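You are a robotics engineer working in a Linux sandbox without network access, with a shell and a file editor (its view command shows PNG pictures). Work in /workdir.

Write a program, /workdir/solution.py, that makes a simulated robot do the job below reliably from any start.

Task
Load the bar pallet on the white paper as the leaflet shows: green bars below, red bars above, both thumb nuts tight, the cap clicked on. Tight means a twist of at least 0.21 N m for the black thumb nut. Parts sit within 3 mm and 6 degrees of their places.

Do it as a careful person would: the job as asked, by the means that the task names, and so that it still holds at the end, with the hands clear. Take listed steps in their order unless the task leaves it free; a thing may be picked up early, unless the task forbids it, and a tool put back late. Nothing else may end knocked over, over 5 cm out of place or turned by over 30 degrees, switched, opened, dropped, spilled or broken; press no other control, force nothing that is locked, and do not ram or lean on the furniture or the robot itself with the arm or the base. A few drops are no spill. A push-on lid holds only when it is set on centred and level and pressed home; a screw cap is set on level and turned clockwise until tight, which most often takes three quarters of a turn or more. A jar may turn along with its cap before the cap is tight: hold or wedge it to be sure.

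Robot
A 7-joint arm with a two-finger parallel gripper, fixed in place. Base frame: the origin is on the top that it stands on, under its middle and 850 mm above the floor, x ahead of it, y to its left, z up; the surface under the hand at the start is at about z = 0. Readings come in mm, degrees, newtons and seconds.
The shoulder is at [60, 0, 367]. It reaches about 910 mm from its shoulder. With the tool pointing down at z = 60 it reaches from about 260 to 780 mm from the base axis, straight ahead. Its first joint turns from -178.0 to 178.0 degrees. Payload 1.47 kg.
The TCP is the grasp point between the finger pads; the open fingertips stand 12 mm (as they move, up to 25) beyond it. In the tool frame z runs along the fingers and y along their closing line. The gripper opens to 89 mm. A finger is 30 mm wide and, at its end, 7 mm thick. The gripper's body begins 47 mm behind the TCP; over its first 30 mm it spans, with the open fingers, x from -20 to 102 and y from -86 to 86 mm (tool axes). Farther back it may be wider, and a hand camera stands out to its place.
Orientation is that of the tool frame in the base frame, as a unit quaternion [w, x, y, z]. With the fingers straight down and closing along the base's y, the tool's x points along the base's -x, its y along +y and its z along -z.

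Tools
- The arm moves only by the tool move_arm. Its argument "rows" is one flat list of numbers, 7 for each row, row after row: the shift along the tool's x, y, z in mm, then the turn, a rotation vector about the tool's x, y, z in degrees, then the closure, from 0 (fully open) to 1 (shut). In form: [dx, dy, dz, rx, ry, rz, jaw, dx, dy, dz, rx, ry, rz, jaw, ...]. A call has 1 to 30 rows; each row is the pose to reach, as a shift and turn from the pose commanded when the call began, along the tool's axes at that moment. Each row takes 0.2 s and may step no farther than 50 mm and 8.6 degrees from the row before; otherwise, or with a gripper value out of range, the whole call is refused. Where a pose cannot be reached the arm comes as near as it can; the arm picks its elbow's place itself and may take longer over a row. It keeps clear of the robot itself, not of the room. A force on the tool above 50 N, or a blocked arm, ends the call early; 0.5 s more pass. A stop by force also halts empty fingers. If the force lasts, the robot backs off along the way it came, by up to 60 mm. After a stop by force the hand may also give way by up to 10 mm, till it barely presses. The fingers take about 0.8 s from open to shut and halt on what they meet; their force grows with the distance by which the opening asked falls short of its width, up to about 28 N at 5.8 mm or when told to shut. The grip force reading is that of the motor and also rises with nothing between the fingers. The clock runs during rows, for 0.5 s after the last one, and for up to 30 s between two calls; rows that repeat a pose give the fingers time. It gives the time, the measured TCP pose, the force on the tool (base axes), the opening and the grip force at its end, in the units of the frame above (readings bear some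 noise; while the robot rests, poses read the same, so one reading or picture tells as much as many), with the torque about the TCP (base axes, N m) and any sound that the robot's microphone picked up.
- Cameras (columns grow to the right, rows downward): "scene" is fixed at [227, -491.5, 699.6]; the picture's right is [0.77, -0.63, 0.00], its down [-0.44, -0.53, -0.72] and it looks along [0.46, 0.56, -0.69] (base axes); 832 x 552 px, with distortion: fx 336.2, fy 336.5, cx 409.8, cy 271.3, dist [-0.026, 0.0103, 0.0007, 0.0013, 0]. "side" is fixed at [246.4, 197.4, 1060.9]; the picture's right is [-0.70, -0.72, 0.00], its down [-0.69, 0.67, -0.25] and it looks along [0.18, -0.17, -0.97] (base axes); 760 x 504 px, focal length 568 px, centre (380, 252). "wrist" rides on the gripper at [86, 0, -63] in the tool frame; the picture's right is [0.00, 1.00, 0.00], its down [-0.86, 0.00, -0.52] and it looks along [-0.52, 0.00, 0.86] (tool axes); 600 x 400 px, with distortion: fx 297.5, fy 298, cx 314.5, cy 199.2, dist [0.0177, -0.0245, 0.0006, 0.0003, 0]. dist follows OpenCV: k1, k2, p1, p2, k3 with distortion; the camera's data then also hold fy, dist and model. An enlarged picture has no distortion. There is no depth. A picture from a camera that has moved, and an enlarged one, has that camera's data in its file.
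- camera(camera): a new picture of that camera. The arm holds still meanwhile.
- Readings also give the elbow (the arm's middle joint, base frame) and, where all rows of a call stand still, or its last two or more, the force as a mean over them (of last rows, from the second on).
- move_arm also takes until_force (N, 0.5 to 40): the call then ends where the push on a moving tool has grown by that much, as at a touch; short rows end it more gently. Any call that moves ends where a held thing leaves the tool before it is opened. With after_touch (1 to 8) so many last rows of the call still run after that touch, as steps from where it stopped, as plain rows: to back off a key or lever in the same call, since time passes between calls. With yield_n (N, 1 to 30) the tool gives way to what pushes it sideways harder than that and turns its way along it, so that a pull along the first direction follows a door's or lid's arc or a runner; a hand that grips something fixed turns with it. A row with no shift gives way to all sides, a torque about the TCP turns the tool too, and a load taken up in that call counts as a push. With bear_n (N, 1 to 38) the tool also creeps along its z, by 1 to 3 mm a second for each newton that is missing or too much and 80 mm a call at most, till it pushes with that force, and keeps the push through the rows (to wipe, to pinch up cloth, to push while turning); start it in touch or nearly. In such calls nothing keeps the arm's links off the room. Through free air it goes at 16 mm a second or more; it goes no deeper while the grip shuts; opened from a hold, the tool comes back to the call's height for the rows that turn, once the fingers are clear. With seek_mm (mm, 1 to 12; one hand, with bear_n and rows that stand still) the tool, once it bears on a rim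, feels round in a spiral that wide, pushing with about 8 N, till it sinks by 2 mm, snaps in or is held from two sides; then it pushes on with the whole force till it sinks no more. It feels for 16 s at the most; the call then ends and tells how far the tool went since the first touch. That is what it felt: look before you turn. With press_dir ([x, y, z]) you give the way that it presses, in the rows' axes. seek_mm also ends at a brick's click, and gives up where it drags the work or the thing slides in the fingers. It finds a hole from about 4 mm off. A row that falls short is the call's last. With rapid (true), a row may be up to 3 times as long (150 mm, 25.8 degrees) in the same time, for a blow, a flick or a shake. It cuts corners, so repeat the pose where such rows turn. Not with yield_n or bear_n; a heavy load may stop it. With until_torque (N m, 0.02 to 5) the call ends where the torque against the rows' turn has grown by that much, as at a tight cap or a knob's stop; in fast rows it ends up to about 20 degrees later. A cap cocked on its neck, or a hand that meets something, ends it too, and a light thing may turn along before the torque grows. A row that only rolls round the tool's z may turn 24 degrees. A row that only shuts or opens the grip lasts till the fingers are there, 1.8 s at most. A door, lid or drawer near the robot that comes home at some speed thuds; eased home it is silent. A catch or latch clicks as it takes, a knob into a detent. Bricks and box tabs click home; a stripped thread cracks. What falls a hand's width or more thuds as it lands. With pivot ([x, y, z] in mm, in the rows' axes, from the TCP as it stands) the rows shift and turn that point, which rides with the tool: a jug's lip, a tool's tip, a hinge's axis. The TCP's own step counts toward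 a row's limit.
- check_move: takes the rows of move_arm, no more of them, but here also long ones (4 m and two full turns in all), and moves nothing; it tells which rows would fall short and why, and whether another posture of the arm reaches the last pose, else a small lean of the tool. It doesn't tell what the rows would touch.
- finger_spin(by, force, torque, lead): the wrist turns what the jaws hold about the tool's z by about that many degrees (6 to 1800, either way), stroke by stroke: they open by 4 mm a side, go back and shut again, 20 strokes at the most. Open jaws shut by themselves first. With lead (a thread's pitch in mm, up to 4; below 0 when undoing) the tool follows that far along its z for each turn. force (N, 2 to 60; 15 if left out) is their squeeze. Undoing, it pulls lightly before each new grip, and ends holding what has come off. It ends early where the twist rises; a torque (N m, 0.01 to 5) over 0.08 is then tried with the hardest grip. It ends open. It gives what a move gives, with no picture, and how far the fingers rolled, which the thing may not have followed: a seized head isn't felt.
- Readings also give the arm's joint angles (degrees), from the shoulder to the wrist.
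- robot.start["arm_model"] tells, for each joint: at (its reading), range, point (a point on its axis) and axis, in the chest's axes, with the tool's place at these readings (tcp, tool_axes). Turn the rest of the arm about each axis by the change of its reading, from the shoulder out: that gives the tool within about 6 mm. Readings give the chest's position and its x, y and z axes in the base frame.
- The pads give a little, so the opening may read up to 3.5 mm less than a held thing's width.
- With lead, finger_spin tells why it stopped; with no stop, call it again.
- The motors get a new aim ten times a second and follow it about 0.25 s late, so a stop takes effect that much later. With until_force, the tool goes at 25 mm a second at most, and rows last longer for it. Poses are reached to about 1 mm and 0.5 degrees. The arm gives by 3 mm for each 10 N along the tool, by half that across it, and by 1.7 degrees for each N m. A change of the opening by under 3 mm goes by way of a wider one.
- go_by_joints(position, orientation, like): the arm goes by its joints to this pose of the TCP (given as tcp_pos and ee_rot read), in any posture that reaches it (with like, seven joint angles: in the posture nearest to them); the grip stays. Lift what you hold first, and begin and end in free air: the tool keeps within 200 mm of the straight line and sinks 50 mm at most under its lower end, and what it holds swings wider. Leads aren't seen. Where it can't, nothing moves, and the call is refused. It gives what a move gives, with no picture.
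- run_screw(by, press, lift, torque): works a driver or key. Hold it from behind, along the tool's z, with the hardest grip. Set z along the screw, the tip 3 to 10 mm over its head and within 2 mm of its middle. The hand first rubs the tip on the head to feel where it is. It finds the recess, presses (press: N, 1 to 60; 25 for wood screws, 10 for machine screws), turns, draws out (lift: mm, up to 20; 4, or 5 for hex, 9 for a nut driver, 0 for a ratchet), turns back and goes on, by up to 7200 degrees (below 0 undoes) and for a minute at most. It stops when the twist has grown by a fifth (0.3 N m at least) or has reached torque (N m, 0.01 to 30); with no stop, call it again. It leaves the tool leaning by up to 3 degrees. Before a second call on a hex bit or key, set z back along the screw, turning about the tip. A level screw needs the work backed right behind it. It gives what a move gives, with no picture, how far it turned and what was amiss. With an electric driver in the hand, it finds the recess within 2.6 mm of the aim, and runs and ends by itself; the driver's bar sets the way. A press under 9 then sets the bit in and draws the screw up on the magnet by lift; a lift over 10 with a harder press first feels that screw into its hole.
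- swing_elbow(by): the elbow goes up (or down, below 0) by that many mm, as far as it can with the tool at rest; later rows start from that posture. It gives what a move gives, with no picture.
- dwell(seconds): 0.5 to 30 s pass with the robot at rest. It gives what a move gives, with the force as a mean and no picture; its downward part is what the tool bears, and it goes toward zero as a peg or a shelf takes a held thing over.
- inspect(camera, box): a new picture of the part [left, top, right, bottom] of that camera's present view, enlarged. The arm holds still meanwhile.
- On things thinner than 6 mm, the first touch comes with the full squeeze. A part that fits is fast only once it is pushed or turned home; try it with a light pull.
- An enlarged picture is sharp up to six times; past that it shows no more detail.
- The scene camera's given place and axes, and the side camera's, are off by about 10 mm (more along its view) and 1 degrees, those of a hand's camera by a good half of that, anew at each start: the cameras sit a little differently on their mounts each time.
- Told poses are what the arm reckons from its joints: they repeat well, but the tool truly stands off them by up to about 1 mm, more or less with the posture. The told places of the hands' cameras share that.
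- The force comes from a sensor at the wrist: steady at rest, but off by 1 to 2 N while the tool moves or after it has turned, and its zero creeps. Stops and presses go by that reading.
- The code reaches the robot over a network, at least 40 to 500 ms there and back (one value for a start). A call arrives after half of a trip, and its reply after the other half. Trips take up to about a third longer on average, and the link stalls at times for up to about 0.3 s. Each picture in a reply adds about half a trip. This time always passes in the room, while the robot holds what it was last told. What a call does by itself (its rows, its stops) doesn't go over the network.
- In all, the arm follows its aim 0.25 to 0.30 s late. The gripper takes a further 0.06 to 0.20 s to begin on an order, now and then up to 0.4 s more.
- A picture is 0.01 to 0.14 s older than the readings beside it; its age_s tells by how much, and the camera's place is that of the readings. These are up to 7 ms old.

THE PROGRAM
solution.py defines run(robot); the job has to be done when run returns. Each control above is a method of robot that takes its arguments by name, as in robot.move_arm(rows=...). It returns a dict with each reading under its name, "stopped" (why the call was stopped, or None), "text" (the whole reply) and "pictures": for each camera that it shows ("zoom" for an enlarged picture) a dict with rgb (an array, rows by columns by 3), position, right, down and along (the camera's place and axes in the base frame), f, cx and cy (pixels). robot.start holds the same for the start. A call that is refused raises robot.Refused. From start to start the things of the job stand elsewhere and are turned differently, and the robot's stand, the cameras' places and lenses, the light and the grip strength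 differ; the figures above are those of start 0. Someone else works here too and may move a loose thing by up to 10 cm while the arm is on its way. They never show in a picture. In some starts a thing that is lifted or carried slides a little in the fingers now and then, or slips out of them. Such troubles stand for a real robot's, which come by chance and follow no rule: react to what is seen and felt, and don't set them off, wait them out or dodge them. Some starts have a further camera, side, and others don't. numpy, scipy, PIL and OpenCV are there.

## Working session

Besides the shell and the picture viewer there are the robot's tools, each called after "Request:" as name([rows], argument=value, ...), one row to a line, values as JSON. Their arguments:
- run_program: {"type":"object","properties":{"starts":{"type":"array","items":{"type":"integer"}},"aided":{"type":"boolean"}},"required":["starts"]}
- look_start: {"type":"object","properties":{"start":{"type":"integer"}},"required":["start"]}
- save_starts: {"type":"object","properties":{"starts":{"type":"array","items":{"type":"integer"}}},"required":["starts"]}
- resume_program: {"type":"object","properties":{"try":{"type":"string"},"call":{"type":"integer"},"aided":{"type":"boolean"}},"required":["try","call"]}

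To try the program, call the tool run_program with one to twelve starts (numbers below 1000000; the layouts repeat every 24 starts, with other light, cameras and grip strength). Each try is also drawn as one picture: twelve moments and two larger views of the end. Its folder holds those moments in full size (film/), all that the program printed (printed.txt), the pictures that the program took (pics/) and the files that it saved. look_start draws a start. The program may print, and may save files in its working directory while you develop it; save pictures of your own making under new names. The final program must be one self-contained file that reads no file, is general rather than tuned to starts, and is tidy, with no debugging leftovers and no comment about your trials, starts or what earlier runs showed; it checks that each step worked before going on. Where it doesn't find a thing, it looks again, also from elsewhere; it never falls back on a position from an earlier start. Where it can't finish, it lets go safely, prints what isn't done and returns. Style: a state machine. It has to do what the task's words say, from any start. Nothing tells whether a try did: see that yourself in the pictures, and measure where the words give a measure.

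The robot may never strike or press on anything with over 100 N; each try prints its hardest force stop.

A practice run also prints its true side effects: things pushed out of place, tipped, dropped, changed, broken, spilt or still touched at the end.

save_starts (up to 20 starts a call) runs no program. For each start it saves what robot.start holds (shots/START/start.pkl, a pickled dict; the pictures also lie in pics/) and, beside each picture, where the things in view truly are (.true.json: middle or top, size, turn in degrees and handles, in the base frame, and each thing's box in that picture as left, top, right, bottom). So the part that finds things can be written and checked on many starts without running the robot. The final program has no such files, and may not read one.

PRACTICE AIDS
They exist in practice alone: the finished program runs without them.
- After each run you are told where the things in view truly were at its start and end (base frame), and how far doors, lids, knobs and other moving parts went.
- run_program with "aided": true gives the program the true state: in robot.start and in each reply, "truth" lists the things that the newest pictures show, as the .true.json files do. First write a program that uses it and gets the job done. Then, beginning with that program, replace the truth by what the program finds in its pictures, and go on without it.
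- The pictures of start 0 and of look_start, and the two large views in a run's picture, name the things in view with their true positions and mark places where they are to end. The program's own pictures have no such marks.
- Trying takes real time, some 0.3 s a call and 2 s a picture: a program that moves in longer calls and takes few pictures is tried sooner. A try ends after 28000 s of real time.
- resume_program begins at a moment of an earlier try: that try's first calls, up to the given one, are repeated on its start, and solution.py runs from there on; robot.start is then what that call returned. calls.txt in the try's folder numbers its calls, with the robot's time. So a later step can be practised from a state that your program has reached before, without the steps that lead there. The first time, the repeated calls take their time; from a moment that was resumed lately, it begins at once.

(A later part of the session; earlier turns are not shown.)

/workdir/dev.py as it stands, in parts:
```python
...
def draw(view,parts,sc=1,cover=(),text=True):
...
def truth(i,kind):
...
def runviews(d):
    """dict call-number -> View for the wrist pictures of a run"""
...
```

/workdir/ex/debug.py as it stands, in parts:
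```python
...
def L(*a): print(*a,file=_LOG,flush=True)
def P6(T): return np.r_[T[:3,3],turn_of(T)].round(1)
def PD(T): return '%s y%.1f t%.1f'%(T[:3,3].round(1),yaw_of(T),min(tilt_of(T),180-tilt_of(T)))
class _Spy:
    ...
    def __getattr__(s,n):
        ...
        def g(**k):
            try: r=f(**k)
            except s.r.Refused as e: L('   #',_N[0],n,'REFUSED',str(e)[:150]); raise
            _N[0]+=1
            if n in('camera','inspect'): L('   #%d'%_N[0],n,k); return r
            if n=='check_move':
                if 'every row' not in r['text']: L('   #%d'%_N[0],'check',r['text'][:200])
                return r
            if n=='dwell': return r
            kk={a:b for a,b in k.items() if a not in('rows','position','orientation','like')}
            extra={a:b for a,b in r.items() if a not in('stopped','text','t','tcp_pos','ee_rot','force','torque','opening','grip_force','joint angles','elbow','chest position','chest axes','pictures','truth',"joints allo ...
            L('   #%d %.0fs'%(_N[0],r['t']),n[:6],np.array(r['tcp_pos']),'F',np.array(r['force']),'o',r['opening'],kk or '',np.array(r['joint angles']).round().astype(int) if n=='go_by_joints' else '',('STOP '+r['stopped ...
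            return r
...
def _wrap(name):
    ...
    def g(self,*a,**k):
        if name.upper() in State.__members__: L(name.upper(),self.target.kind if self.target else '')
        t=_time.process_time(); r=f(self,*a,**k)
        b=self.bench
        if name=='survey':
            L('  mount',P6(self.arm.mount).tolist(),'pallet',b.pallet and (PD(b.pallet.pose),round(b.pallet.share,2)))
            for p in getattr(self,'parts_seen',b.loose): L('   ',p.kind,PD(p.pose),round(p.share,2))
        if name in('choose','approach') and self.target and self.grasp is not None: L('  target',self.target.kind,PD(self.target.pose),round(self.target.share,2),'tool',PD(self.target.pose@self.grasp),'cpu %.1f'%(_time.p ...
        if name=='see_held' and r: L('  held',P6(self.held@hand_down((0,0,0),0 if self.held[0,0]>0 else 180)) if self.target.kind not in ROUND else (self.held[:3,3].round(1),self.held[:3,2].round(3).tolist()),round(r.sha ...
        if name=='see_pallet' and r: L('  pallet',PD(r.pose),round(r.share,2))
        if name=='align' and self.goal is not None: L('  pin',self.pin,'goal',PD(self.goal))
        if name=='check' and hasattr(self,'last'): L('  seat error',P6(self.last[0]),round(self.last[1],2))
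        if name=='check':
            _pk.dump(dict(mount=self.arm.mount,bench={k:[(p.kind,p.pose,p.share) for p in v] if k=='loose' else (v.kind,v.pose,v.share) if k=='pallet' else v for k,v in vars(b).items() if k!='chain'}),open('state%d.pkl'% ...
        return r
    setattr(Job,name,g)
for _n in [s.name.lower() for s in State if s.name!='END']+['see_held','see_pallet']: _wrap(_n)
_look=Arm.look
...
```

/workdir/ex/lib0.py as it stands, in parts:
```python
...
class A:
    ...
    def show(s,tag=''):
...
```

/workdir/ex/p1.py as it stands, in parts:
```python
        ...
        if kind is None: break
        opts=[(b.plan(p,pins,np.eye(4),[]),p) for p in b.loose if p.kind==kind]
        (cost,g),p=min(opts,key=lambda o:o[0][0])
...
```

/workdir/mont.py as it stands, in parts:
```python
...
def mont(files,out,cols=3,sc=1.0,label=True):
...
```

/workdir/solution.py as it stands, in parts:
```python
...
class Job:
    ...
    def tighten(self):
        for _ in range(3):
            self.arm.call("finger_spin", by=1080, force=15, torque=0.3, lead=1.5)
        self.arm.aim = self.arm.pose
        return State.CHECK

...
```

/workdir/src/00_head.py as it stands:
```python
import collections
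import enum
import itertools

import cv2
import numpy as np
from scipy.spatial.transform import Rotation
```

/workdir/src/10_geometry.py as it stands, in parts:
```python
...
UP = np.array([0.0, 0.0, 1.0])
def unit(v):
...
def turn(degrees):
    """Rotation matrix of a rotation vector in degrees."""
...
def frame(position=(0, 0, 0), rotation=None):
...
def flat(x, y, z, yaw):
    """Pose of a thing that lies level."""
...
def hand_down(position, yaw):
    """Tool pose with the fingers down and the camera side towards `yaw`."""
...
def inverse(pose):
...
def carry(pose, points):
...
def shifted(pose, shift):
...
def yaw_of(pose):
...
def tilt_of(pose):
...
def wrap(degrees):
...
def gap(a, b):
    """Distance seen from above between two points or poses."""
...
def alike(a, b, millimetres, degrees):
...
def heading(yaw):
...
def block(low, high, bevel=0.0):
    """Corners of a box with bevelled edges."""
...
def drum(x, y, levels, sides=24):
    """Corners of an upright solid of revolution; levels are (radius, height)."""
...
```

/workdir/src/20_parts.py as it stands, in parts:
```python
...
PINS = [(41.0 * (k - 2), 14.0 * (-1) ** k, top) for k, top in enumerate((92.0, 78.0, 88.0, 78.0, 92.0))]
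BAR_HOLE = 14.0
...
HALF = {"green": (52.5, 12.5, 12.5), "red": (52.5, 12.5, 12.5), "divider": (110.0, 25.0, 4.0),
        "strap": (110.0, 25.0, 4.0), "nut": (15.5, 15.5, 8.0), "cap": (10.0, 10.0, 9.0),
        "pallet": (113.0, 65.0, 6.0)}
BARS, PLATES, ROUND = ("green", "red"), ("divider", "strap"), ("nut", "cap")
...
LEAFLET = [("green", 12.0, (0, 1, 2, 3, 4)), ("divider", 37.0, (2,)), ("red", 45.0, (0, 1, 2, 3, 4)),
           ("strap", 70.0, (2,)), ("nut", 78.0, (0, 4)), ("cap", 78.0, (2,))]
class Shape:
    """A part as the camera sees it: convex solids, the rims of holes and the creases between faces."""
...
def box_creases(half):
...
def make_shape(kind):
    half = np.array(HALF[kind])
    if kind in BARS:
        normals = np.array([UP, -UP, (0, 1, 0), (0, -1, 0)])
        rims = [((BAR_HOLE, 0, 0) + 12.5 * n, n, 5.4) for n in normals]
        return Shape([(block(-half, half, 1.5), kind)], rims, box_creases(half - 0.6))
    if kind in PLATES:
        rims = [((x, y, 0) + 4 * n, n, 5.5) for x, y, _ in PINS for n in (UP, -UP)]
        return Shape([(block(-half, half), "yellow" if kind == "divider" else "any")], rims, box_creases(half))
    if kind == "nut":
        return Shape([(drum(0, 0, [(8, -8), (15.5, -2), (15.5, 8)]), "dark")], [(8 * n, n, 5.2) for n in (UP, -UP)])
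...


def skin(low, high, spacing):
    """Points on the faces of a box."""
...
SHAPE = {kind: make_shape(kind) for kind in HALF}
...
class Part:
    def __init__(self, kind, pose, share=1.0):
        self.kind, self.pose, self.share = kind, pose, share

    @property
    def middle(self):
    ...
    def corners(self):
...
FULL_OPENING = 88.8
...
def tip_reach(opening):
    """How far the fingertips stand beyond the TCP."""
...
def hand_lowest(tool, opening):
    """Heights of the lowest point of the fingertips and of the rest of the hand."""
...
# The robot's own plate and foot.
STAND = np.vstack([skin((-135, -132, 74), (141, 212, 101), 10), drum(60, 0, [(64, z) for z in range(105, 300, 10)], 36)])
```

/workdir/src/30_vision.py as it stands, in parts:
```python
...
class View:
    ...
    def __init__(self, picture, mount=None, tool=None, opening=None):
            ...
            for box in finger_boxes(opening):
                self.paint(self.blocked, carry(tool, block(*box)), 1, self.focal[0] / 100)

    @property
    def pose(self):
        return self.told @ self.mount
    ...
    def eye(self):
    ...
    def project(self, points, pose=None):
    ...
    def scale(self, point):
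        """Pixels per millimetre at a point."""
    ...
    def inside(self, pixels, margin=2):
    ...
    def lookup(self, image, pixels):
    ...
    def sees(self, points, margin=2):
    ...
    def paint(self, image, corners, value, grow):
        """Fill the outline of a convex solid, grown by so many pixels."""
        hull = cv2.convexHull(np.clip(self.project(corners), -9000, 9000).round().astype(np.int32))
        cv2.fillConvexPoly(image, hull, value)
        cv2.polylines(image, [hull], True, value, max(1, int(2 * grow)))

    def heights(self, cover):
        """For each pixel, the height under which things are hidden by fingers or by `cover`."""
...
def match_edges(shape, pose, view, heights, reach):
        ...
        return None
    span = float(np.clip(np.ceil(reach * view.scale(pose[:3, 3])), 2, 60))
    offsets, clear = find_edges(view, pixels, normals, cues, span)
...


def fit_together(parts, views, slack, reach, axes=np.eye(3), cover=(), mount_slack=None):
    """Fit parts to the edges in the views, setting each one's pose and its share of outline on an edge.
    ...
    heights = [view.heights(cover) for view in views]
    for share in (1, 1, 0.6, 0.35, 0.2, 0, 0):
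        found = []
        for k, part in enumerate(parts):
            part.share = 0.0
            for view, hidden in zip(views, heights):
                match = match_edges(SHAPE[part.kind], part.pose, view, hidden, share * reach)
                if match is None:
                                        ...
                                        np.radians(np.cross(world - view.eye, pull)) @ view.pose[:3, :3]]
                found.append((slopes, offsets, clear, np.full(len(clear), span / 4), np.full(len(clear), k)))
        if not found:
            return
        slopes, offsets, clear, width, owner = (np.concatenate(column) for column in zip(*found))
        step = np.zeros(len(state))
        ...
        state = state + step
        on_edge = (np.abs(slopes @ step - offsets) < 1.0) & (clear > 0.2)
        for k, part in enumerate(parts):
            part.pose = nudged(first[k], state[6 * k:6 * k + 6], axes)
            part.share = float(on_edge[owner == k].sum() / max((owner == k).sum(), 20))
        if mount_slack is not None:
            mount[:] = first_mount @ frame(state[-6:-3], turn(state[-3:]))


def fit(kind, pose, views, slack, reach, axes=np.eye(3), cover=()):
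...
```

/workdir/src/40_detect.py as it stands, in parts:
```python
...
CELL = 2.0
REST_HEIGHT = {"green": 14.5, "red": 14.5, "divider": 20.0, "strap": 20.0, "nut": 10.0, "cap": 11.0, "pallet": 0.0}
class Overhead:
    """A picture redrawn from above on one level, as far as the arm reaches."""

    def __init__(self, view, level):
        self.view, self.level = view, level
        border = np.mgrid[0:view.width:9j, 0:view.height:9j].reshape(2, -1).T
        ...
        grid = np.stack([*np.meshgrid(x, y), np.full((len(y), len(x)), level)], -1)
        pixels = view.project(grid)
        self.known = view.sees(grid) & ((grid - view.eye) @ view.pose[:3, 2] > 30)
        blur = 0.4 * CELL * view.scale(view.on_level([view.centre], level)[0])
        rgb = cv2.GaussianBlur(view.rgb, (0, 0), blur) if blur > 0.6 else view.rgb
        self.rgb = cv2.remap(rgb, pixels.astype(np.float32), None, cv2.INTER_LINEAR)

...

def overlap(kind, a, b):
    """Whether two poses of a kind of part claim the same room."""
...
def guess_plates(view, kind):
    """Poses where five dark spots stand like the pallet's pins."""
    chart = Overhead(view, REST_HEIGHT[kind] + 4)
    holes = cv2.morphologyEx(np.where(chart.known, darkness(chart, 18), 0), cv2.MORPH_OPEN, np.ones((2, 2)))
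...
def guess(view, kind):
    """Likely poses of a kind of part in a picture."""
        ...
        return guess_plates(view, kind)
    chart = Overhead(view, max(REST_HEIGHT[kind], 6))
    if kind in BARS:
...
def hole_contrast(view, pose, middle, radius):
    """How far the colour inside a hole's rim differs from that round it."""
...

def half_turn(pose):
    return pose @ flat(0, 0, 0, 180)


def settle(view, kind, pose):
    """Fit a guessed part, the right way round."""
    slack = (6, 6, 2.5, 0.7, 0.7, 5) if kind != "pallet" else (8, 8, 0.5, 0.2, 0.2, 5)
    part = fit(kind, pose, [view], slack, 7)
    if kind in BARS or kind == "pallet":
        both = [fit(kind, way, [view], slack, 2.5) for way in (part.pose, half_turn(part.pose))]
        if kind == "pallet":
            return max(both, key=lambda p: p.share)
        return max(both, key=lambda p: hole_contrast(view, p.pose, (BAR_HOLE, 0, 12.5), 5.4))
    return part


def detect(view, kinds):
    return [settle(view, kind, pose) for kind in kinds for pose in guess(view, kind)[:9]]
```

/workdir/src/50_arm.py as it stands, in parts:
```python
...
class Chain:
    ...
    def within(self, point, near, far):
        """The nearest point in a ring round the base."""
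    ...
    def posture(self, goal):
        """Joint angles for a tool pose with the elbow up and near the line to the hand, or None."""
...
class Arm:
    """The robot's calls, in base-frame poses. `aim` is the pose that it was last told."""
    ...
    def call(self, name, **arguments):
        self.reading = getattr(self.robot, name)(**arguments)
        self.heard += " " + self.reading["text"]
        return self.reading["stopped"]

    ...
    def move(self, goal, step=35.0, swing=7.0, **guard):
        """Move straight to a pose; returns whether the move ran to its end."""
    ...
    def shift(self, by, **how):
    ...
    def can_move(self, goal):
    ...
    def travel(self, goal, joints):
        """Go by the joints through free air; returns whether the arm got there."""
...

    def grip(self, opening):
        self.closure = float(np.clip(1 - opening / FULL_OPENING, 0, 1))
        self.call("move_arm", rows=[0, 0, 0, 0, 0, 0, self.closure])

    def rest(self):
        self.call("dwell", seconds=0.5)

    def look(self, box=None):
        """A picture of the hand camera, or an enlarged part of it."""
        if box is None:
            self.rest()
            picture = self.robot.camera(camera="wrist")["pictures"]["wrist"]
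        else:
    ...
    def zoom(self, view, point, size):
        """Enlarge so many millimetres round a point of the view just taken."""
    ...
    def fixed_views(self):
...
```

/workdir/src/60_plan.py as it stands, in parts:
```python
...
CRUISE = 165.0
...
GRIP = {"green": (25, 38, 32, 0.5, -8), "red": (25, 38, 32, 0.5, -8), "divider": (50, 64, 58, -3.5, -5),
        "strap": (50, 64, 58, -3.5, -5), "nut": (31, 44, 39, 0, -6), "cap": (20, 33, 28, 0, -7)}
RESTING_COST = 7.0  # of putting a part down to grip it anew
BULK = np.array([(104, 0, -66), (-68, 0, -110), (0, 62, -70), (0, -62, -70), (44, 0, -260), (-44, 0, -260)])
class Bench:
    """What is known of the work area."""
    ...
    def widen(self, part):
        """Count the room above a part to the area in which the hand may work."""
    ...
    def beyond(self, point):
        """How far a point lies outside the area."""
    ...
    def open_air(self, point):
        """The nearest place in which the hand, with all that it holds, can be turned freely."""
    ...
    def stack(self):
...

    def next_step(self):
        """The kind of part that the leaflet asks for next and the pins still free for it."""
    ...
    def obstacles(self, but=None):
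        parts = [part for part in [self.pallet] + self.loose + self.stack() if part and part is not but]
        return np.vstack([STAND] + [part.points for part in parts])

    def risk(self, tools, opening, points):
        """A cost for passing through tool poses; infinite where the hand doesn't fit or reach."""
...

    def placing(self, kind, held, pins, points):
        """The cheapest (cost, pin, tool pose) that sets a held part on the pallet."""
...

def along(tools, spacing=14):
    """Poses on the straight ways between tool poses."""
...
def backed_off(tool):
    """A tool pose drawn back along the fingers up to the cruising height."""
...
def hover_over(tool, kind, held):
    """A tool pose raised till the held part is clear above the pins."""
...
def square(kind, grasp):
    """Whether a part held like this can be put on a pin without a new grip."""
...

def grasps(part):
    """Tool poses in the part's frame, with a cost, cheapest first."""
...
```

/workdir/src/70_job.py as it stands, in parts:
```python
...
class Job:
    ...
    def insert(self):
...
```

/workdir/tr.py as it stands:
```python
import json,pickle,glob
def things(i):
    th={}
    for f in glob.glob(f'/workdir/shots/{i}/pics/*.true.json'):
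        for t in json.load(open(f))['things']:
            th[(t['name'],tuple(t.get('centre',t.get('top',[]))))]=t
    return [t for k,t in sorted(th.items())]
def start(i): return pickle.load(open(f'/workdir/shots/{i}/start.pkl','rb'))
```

```bash
cd /workdir && python3 - <<'EOF'
import sys; sys.path.insert(0,'/workdir')
from dev import *
V=runviews('runs/010_start0')
ims=[draw(V[n],detect(V[n],BARS)[:0]) for n in (163,171,37,190)]
mont(ims,'tmp/a.png',2,1.2)
for bev,cr in ((1.5,0.6),(1.5,1.0),(2.2,1.2),(2.2,1.6),(3,1.5)):
    half=np.array(HALF['red'])
    for k in BARS: SHAPE[k]=Shape([(block(-half,half,bev),k)],SHAPE[k].rims,box_creases(half-cr))
    E=[]
    for n in (27,49,73,95,118,163,180,201,222,243):
        v=V[n]
        for k in BARS:
            for c in truth(0,k):
                if gap(c,v.eye)>150: continue
                for g in guess(v,k):
                    if gap(g,c)<10:
                        p=settle(v,k,g); E.append([*(p.middle-c+[0,0,.5]),p.share*100])
    print(bev,cr,np.mean(E,0),np.std(E,0))
EOF
```

```text
1.5 0.6 [ 0.39 -0.09 -2.8  71.06] [ 0.76  0.94  1.24 11.07]
1.5 1.0 [ 0.4   0.13 -2.27 72.59] [ 0.65  0.79  1.12 11.34]
2.2 1.2 [ 0.41  0.32 -1.13 74.32] [ 0.55  0.62  1.11 10.45]
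2.2 1.6 [ 0.36  0.41 -1.36 78.08] [ 0.55  0.65  1.28 10.67]
3 1.5 [ 0.35  0.26 -1.15 73.39] [ 0.45  0.72  1.92 11.12]
```

View /workdir/tmp/a.png

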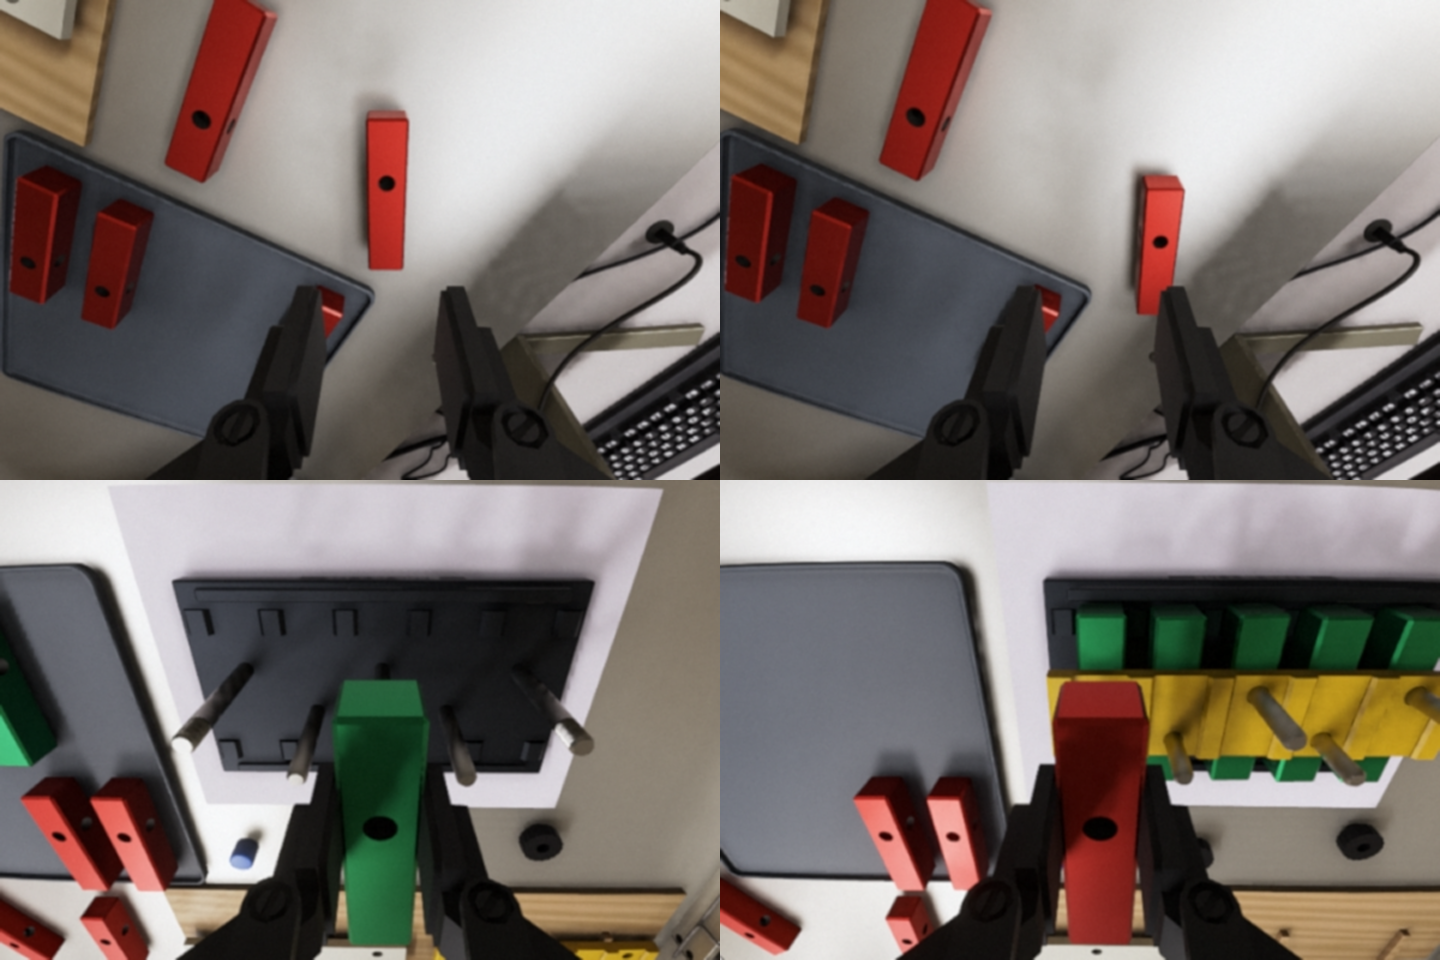

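```bash
cd /workdir && python3 - <<'EOF'
s=open('src/20_parts.py').read()
s=s.replace("block(-half, half, 1.5), kind)], rims, box_creases(half - 0.6))","block(-half, half, 2.0), kind)], rims, box_creases(half - 1.3))")
s=s.replace('''    def __init__(self, kind, pose, share=1.0):
        self.kind, self.pose, self.share = kind, pose, share
''','''    """`share` is how much of its outline lies on edges in the best view, `agreed` the mean over the views."""

    def __init__(self, kind, pose):
        self.kind, self.pose = kind, pose
        self.share = self.agreed = 0.0
''')
s=s.replace('''STAND = np.vstack([skin((-135, -132, 74), (141, 212, 101), 10), drum(60, 0, [(64, z) for z in range(105, 300, 10)], 36)])''','''PLATE = np.array([(-135, -132, 74), (141, 212, 101)])
STAND = [skin(*PLATE, 10), drum(60, 0, [(64, z) for z in range(105, 300, 10)], 36)]''')
open('src/20_parts.py','w').write(s)

s=open('src/30_vision.py').read()
s=s.replace('''                self.paint(self.blocked, carry(tool, block(*box)), 1, self.focal[0] / 100)
''','''                self.paint(self.blocked, carry(tool, block(*box)), 1, self.focal[0] / 100)
            for points in STAND:
                self.paint(self.blocked, points, 1, 1)
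''')
s=s.replace('''        hull = cv2.convexHull(np.clip(self.project(corners), -9000, 9000).round().astype(np.int32))
''','''        corners = corners[(corners - self.eye) @ self.pose[:3, 2] > 10]
        if len(corners) < 3:
            return
        hull = cv2.convexHull(np.clip(self.project(corners), -9000, 9000).round().astype(np.int32))
''')
s=s.replace('''            part.share = 0.0
            for view, hidden in zip(views, heights):''','''            part.share = part.agreed = 0.0
            for view, hidden in zip(views, heights):''')
s=s.replace('''                found.append((slopes, offsets, clear, np.full(len(clear), span / 4), np.full(len(clear), k)))
''','''                found.append((slopes, offsets, clear, np.full(len(clear), span / 4)))
                owners.append(k)
                leeway.append(max(1.0, 0.45 * view.scale(part.middle)))
''')
s=s.replace("        found = []\n        for k, part in enumerate(parts):","        found, owners, leeway = [], [], []\n        for k, part in enumerate(parts):")
s=s.replace("slopes, offsets, clear, width, owner = (","slopes, offsets, clear, width = (")
s=s.replace('''        on_edge = (np.abs(slopes @ step - offsets) < 1.0) & (clear > 0.2)
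''','''        shares = [((np.abs(slopes @ step - offsets) < pixels) & (clear > 0.2)).sum() / max(len(clear), 20)
                  for (slopes, offsets, clear, _), pixels in zip(found, leeway)]
''')
s=s.replace('''            part.share = float(on_edge[owner == k].sum() / max((owner == k).sum(), 20))
''','''            own = [share for share, owner in zip(shares, owners) if owner == k] or [0.0]
            part.share, part.agreed = max(own), np.mean(own)
''')
s=s.replace("for share in (1, 1, 0.6, 0.35, 0.2, 0, 0):","for narrowing in (1, 1, 0.6, 0.35, 0.2, 0.1, 0):").replace("hidden, share * reach)","hidden, narrowing * reach)")
s=s.replace("span = float(np.clip(np.ceil(reach * view.scale(pose[:3, 3])), 2, 60))","span = float(np.clip(np.ceil(max(reach, 0.6) * view.scale(pose[:3, 3])), 2, 60))")
open('src/30_vision.py','w').write(s)

s=open('src/40_detect.py').read()
s=s[:s.index('def half_turn')]+'''def half_turn(pose):
    return pose @ flat(0, 0, 0, 180)


def right_way_round(part, views, slack, cover=()):
    """Of a bar or the pallet, whose outlines look the same from both ends, the end that the holes or pins show."""
    if part.kind not in BARS + ("pallet",):
        return part
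    both = [fit(part.kind, pose, views, slack, 2.5, cover=cover) for pose in (part.pose, half_turn(part.pose))]
    if part.kind == "pallet":
        return max(both, key=lambda p: p.agreed)
    return max(both, key=lambda p: sum(hole_contrast(view, p.pose, (BAR_HOLE, 0, 12.5), 5.4) for view in views))


def fit_level(kind, pose, views, cover=()):
    slack = (8, 8, 0.5, 0.2, 0.2, 5) if kind == "pallet" else (6, 6, 2.5, 0.7, 0.7, 0.1 if kind in ROUND else 5)
    return right_way_round(fit(kind, pose, views, slack, 7, cover=cover), views, slack, cover)


def fit_askew(part, views, cover=()):
    """The part, or a better fit in which it leans on something or lies on top of it."""
    kind, sight = part.kind, unit(views[0].eye - part.middle)
    level = flat(*part.middle, yaw_of(part.pose) if kind not in ROUND else 0)
    if kind in ROUND:
        tilts = [(2, tilt * heading(yaw)) for tilt in (14, 36, 90) for yaw in range(0, 360, 45)] + [(0, (180, 0, 0))]
    else:
        tilts = [(lift + abs(pitch), (roll, pitch, 0)) for lift in (0, 12, 26, 44)
                 for roll, pitch in ((0, 0), (0, 13), (0, -13), (20, 0), (-20, 0))]
    slack = (6, 6, 4 if kind in ROUND else 8, 8, 8, 5)
    starts = [part.pose] + [shifted(level @ frame(rotation=turn(tilt)), sight * lift / sight[2]) for lift, tilt in tilts]
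    best = max((fit(kind, pose, views, slack, 5, cover=cover) for pose in starts), key=lambda p: p.agreed)
    if best.agreed < part.agreed + 0.08:
        return part
    return right_way_round(best, views, slack, cover)


def detect(view, kinds, cover=()):
    return [fit_level(kind, pose, [view], cover) for kind in kinds for pose in guess(view, kind)[:7]]


def plain_ground(view, cover):
    """A function that tells for points how far the nearest edge or unseen place on the table is."""
    chart = Overhead(view, 0.0)
    light = cv2.GaussianBlur(np.log(chart.rgb + 16), (0, 0), 1.0)
    edges = cv2.morphologyEx(light, cv2.MORPH_GRADIENT, np.ones((3, 3))).max(2) > 0.11
    hidden = view.lookup(view.heights(cover), chart.pixels) > 0
    room = CELL * cv2.distanceTransform(np.pad(chart.known & ~edges & ~hidden, 1).astype(np.uint8), cv2.DIST_L2, 3)

    def room_at(points):
        cells = np.clip(((points[..., :2] - chart.low) / CELL + 1.5).astype(int), 0, np.array(room.shape[::-1]) - 1)
        return room[cells[..., 1], cells[..., 0]]

    return room_at
'''
s=s.replace("        pixels = view.project(grid)\n        self.known = view.sees(grid) & ((grid - view.eye) @ view.pose[:3, 2] > 30)","        self.pixels = view.project(grid)\n        self.known = (view.inside(self.pixels) & (view.lookup(view.blocked, self.pixels) == 0)\n                      & ((grid - view.eye) @ view.pose[:3, 2] > 30))")
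s=s.replace("cv2.remap(rgb, pixels.astype","cv2.remap(rgb, self.pixels.astype")
s=s.replace('''    def __init__(self, view, level):
        self.view, self.level = view, level''','''    @functools.lru_cache(maxsize=4)
    def __new__(cls, view, level):
        return super().__new__(cls)

    def __init__(self, view, level):
        self.view, self.level = view, level''') if 0 else s
s=s.replace('''def overlap(kind, a, b):''','''@functools.lru_cache(maxsize=3)
def overhead(view, level):
    return Overhead(view, level)


def overlap(kind, a, b):''')
s=s.replace("chart = Overhead(view, REST_HEIGHT[kind] + 4)","chart = overhead(view, REST_HEIGHT[kind] + 4)").replace("chart = Overhead(view, max(REST_HEIGHT[kind], 6))","chart = overhead(view, REST_HEIGHT[kind] if kind in BARS else 9.0)")
open('src/40_detect.py','w').write(s)
s=open('src/00_head.py').read().replace("import itertools","import functools\nimport itertools"); open('src/00_head.py','w').write(s)

s=open('src/50_arm.py').read()
s=s.replace('''        self.heard += " " + self.reading["text"]
''','''        self.heard += " " + str(self.reading.get("heard", ""))
''')
s=s.replace('''    def grip(self, opening):
        self.closure = float(np.clip(1 - opening / FULL_OPENING, 0, 1))
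        self.call("move_arm", rows=[0, 0, 0, 0, 0, 0, self.closure])
''','''    def feel_in(self, force, width):
        """Press down and feel round for a hole."""
        down = -self.aim[2, :3]
        self.call("move_arm", rows=[0, 0, 0, 0, 0, 0, self.closure] * 5, bear_n=force, seek_mm=width,
                  press_dir=down.tolist())
        self.aim = self.pose

    def set_opening(self, opening):
        """The opening that the fingers take during the next move."""
        self.closure = float(np.clip(1 - opening / FULL_OPENING, 0, 1))

    def grip(self, opening):
        self.set_opening(opening)
        self.call("move_arm", rows=[0, 0, 0, 0, 0, 0, self.closure])
''')
s=s.replace('''    def rest(self):
        self.call("dwell", seconds=0.5)

''','')
s=s.replace('''            self.rest()
''','''            self.call("dwell", seconds=0.5)
''')
open('src/50_arm.py','w').write(s)

s=open('src/60_plan.py').read()
s=s.replace("return np.vstack([STAND] + [part.points for part in parts])","return np.vstack(STAND + [part.points for part in parts])")
s=s.replace('''"nut": (31, 44, 39, 0, -6)''','''"nut": (32, 45, 41, -1, -6)''')
a=s.index('    def placing('); b=s.index('def along(')
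s=s[:a]+'''    def placing(self, kind, held, pins, points, enough=0.3):
        """The cheapest (cost, pin, tool pose) that sets a held part on the pallet."""
        if kind in PLATES:
            points = points[points[:, 2] > self.seat(kind, pins[0])[2, 3] - 2]
        options = []
        for pin in pins:
            for spin in range(0, 360, 30) if kind in ROUND else (0,):
                tool = self.seat(kind, pin) @ flat(0, 0, 0, spin) @ inverse(held)
                wrung = abs(wrap(self.chain.bearing(tool[:3, 3]) - yaw_of(tool)))
                options.append((max(wrung - 150, 0) / 10 + wrung / (120 if kind in ROUND else 900), pin, tool))
        best = (np.inf, None, None)
        for cost, pin, tool in sorted(options, key=lambda option: option[0]):
            if cost + enough >= best[0]:
                break
            cost += self.risk([tool, hover_over(tool, kind, held)], GRIP[kind][2], points)
            if cost < best[0]:
                best = (cost, pin, tool)
        return best

    def plan(self, part, hand, barred, beat=np.inf):
        """The cheapest (cost, grasp) for a part. One that can't go straight on to a pin costs more."""
        kind, pins = part.kind, self.next_step()[1]
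        points, everything = self.obstacles(part), self.obstacles()
        best = (beat, None)
        for cost, grasp in grasps(part):
            if cost + 0.2 >= best[0]:
                break
            tool = part.pose @ grasp
            hover = backed_off(tool)
            cost += 0 if alike(hover, hand, 25, 12) else 0.4
            cost += 0 if square(kind, grasp) else REGRIP_COST
            if (cost >= best[0] or any(alike(tool, other, 12, 7) for other in barred)
                    or hand_lowest(tool, GRIP[kind][0])[1] < part.corners[:, 2].min() + 10):
                continue
            cost += self.risk([tool, hover], GRIP[kind][1], points)
            if cost < best[0] and square(kind, grasp):
                cost += min(self.placing(kind, inverse(grasp), pins, everything)[0], REGRIP_COST)
            if cost < best[0]:
                best = (cost, grasp)
        return best

    def resting_places(self, kind, held, room_at):
        """Tool poses that put a held part down level on free ground in easy reach, best first."""
        points = self.obstacles()
        length, width, height = HALF[kind]
        spine = np.outer(np.linspace(-1, 1, 9), (length - width, 0, 0))
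        options = []
        for radius, bearing, spin in itertools.product(range(310, 620, 20), range(-120, 121, 4), (0, 90, 180, 270)):
            spot = self.chain.shoulder + radius * heading(bearing)
            pose = flat(spot[0], spot[1], height, bearing + spin)
            room = room_at(carry(pose, spine)).min() - width
            if room > 8 and self.beyond(spot) < 0:
                options.append((max(25 - room, 0) / 5 + abs(radius - 430) / 80, pose))
        for _, pose in sorted(options, key=lambda option: option[0])[:150]:
            tool = pose @ inverse(held)
            nearest = (np.abs(carry(inverse(pose), points))[:, :2] - (length, width)).max(1).min()
            if nearest > 18 and self.risk([tool, backed_off(tool)], GRIP[kind][1], points) < 1.5:
                yield tool


'''+s[b:]
s=s.replace("RESTING_COST = 7.0  # of putting a part down to grip it anew","REGRIP_COST = 7.0  # of putting a part down to grip it anew")
s=s[:s.index('def grasps(')]+'''@functools.lru_cache(maxsize=None)
def ways_to_grip(kind):
    """Tool poses in the part's frame, and what each costs wherever the part lies."""
    width, opening, _, tip, lowest = GRIP[kind]
    if kind in BARS:
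        options = itertools.product((0, 180), (0, 8, -8, 16, -16, 24, -24, 34, -34), (0, 10, -10, 18, -18),
                                    (14, 22, 0, 36, -20, -36))
    elif kind in PLATES:
        options = itertools.product((0, 180), (0, 7, -7, 14, -14, 21, -21, 28, -28), (0,), range(-40, 41, 10))
    else:
        options = itertools.product(range(0, 360, 15), (0, 10, -10, 20, -20, 32, -32, 44, -44), (0,), (0,))
    poses, costs = [], []
    for spin, pitch, roll, offset in options:
        rotation = hand_down((0, 0, 0), spin)[:3, :3] @ turn((0, pitch, 0)) @ turn((roll, 0, 0))
        sag = 15 * abs(rotation[2, 0]) + (opening / 2 + 7) * abs(rotation[2, 1])
        poses.append(frame((offset, 0, max(tip, lowest + sag)), rotation) @ frame((0, 0, -tip_reach(width))))
        costs.append(abs(pitch) / 16 + abs(roll) / 3 + abs(offset - (BAR_HOLE if kind in BARS else 0)) / 14)
    return np.array(poses), np.array(costs)


def grasps(part):
    """(cost, tool pose in the part's frame), cheapest first, with the fingertips above what the part lies on."""
    width, opening = GRIP[part.kind][:2]
    poses, costs = ways_to_grip(part.kind)
    tools = part.pose @ poses
    tips = tools[:, 2] @ (0, 0, tip_reach(width), 1) - np.abs(tools[:, 2, :2]) @ (15, opening / 2 + 7)
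    short = np.maximum(part.corners[:, 2].min() + (-1.5 if part.kind in PLATES else 1) - tips, 0)
    lean = np.degrees(np.arccos(np.clip(-tools[:, 2, 2], -1, 1)))
    costs = costs + lean / 16 + 8 * np.abs(tools[:, 2, 1]) + short
    for k in np.argsort(costs):
        if lean[k] < 48 and short[k] < 5:
            yield costs[k], inverse(part.pose) @ shifted(tools[k], UP * short[k])
'''
open('src/60_plan.py','w').write(s)
s=open('ex/p1.py').read().replace("b.plan(p,pins,np.eye(4),[])","b.plan(p,np.eye(4),[])")
open('ex/p1.py','w').write(s)
EOF
cat > src/70_job.py <<'EOF'
# ---------------------------------------------------------------- the job

SURVEY_HEIGHT = 380.0
SURE = 0.55  # the share of a part's outline that has to lie on edges
NUT_TORQUE = 0.32
THREAD_PITCH = 1.5


class State(enum.Enum):
    SURVEY = enum.auto()    # look over the whole work area
    CHOOSE = enum.auto()    # choose the leaflet's next part and a grasp
    APPROACH = enum.auto()  # look at it closely
    PICK = enum.auto()
    SET_DOWN = enum.auto()  # put it down for a better grip
    ALIGN = enum.auto()     # bring its hole over the pin
    INSERT = enum.auto()
    TIGHTEN = enum.auto()
    PRESS = enum.auto()
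    CHECK = enum.auto()     # let go and see that it sits
    FINISH = enum.auto()
    END = enum.auto()


def distinct(parts):
    """The best sighting of each part."""
    kept = []
    for part in sorted(parts, key=lambda p: -p.share):
        if not any(other.kind == part.kind and overlap(part.kind, other.pose, part.pose) for other in kept):
            kept.append(part)
    return kept


class Job:
    """The state machine: each state is the method of its name and returns the next state."""

    def __init__(self, robot):
        self.arm = Arm(robot)
        self.chain = self.arm.chain
        self.bench = Bench(self.chain)
        self.target = self.grasp = self.held = self.pin = self.goal = None
        self.barred = []  # tool poses that didn't work
        self.tries = collections.Counter()  # visits to each state since the last part was seated

    def run(self):
        state = State.SURVEY
        while state is not State.END:
            self.tries[state] += 1
            if self.tries[state] > (4 if state is State.SURVEY else 14):
                state = State.FINISH
            state = getattr(self, state.name.lower())()

    # Moving about

    def go(self, goal):
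        """Travel through free air. Large turns are made over the middle of the work area."""
        joints = self.chain.posture(goal)
        if joints is None:
            return False
        if abs(joints[6] - self.arm.joints[6]) > 60:
            for place, roll in ((self.arm.aim[:3, 3], self.arm.joints[6]), (goal[:3, 3], joints[6])):
                free = self.bench.open_air(place)
                if gap(free, place) > 25:
                    stop = hand_down((*free[:2], max(free[2], 200)), self.chain.bearing(free) - np.clip(roll, -160, 160))
                    self.arm.travel(stop, self.chain.posture(stop))
        return self.arm.travel(goal, joints)

    def rise(self):
        """Draw the hand back along the fingers to the cruising height."""
        if self.arm.aim[2, 3] < CRUISE - 30:
            self.arm.move(backed_off(self.arm.aim), step=25)

    def holding(self):
        return self.held is not None and abs(self.arm.opening - GRIP[self.target.kind][0]) < 5

    def lost(self):
        """The part has left the fingers: look for it."""
        self.held = None
        self.arm.grip(GRIP[self.target.kind][2])
        self.arm.shift(max(CRUISE - self.arm.aim[2, 3], 10) * UP, step=20)
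        return State.SURVEY

    # Looking

    def look_from(self, station, side, height=SURVEY_HEIGHT):
        self.go(hand_down((*station[:2], height), self.chain.bearing(station) + side))
        return self.arm.look()

    def sightings(self, view, known):
        """The parts that a picture may show. Small ones that are new are enlarged for a better look."""
        found = []
        for part in detect(view, HALF, self.bench.cover()):
            if part.share < 0.3 or self.chain.radius(part.middle) > 840 or self.bench.in_stack(part):
                continue
            part.views = [view]
            new = not any(other.kind == part.kind and gap(other.middle, part.middle) < 15 and len(other.views) > 1
                          for other in known)
            if part.kind in ROUND and part.share > 0.42 and new:
                close = [self.arm.zoom(view, part.middle, 70)]
                part = fit_level(part.kind, part.pose, close)
                part = part if part.share > 0.8 else fit_askew(part, close)
                part.views = [view] + close
            found.append(part)
        return found

    def look_round(self, station, looks, views, seen):
        for side, height in looks:
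            views.append(self.look_from(station, side, height))
            seen += self.sightings(views[-1], seen)

    def move_over_bars(self):
        """Bring the hand above the bars, as the fixed cameras show them."""
        arm = self.arm
        leads = [pose[:3, 3] for view in arm.fixed_views() for kind in BARS for pose in guess(view, kind)[:5]]
        leads = [lead for lead in leads if self.chain.radius(lead) < 760] or [arm.aim[:3, 3]]
        station = self.chain.within(np.median(leads, 0), 330, 480)
        self.bench.stations = [station]
        for place in (arm.aim[:3, 3], station):
            arm.move(frame((*place[:2], SURVEY_HEIGHT), arm.aim[:3, :3]))

    def calibrate(self, views, seen):
        """Find how the hand camera really sits, from parts that it saw from several sides."""
        parts = [Part(part.kind, part.pose) for part in distinct(seen) if part.share > 0.62 and part.kind not in ROUND]
        for reach in (8, 3) if parts else ():
            fit_together(parts, views, (8, 8, 3, 0.7, 0.7, 3), reach, mount_slack=(5, 5, 5, 0.7, 0.7, 0.7))

    def take_stock(self, views, seen):
        """Keep the sightings on which the pictures agree."""
        bench, cover, parts = self.bench, self.bench.cover(), []
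        for first in distinct(seen):
            if first.kind in ROUND:
                part = fit(first.kind, first.pose, views + first.views[1:], (8, 8, 4, 1, 1, 1), 8, cover=cover)
                sure = len(first.views) > 1 and first.share > 0.62 and part.agreed > 0.45
            else:
                part = fit_level(first.kind, first.pose, views, cover)
                if part.share < SURE and first.kind == bench.next_step()[0]:
                    part = fit_askew(part, first.views + [v for v in views if v is not first.views[0]], cover)
                sure = part.share > SURE and part.agreed > 0.35
            if sure and not bench.in_stack(part):
                parts.append(part)
        self.parts_seen = parts
        pallets = [part for part in parts if part.kind == "pallet" and part.share > 0.65]
        if pallets:
            bench.pallet = max(pallets, key=lambda p: p.agreed)
        bench.loose = [part for part in distinct(parts) if part.kind != "pallet"]
        for part in bench.loose + pallets:
            bench.widen(part)

    def look_closely(self, view):
        """Bring up to date the loose parts that a close picture shows; returns the target if it is there."""
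        bench, target, cover = self.bench, self.target, self.bench.cover()
        kind, views = target.kind, [view]
        found = [part for part in distinct(detect(view, {kind, *BARS}, cover)) if part.share > 0.3
                 and gap(part.middle, view.eye) < 260 and bench.beyond(part.middle) < 130 and not bench.in_stack(part)]
        near = [part for part in found if part.kind == kind and gap(part.middle, target.middle) < 25]
        if kind in ROUND:
            views = [self.arm.zoom(view, (near + [target])[0].middle, 70)]
        options = [fit(kind, pose, views, (5, 5, 2.5, 0.7, 0.7, 0.1 if kind in ROUND else 3), 4, cover=cover)
                   for pose in [part.pose for part in near] + [target.pose]]
        part = max(options, key=lambda p: p.share + (0.1 if p is options[0] else 0))
        if 0.3 < part.share < (0.8 if kind in ROUND else SURE) or (part.share > 0.3 and tilt_of(part.pose) > 4):
            self.arm.shift(30 * UP + 45 * unit(bench.open_air(part.middle) - part.middle + (0.1, 0, 0)) * (1, 1, 0))
            views.append(self.arm.look())
            if kind in ROUND:
                views[-1] = self.arm.zoom(views[-1], part.middle, 80)
            part = fit_askew(fit(kind, part.pose, views, (5, 5, 3, 0.7, 0.7, 2), 4, cover=cover), views, cover)
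        found = [other for other in found if other.share > SURE and other not in near]
        found += [part] if part.share > 0.45 else []
        bench.loose = found + [old for old in bench.loose if old is not target and not any(
            new.kind == old.kind and overlap(old.kind, old.pose, new.pose) for new in found)]
        return part if part.share > 0.45 else None

    def see_held(self, view):
        """Measure how the part sits in the fingers."""
        tool, kind = self.arm.pose, self.target.kind
        expected, axes = tool @ self.held, tool[:3, :3]
        views = [self.arm.zoom(view, expected[:3, 3], 60) if kind in ROUND else view]
        part = fit(kind, expected, views, (4, 0.8, 3, 0.3, 0.3, 0.4), 5, axes)
        slides = [(0, 0)] if part.share > 0.7 else itertools.product((0, -10, 10), (0, -9, 9, -20, 20, -35, 35))
        pad = frame((0, 0, 18))
        free = max((fit(kind, tool @ pad @ frame((x, 0, 0), turn((0, pitch, 0))) @ inverse(pad) @ self.held, views,
                        (8, 1, 6, 3, 8, 2), 7, axes) for x, pitch in slides), key=lambda p: p.share)
        if free.share > part.share + 0.04 and not alike(free.pose, part.pose, 3, 2):
            part = free
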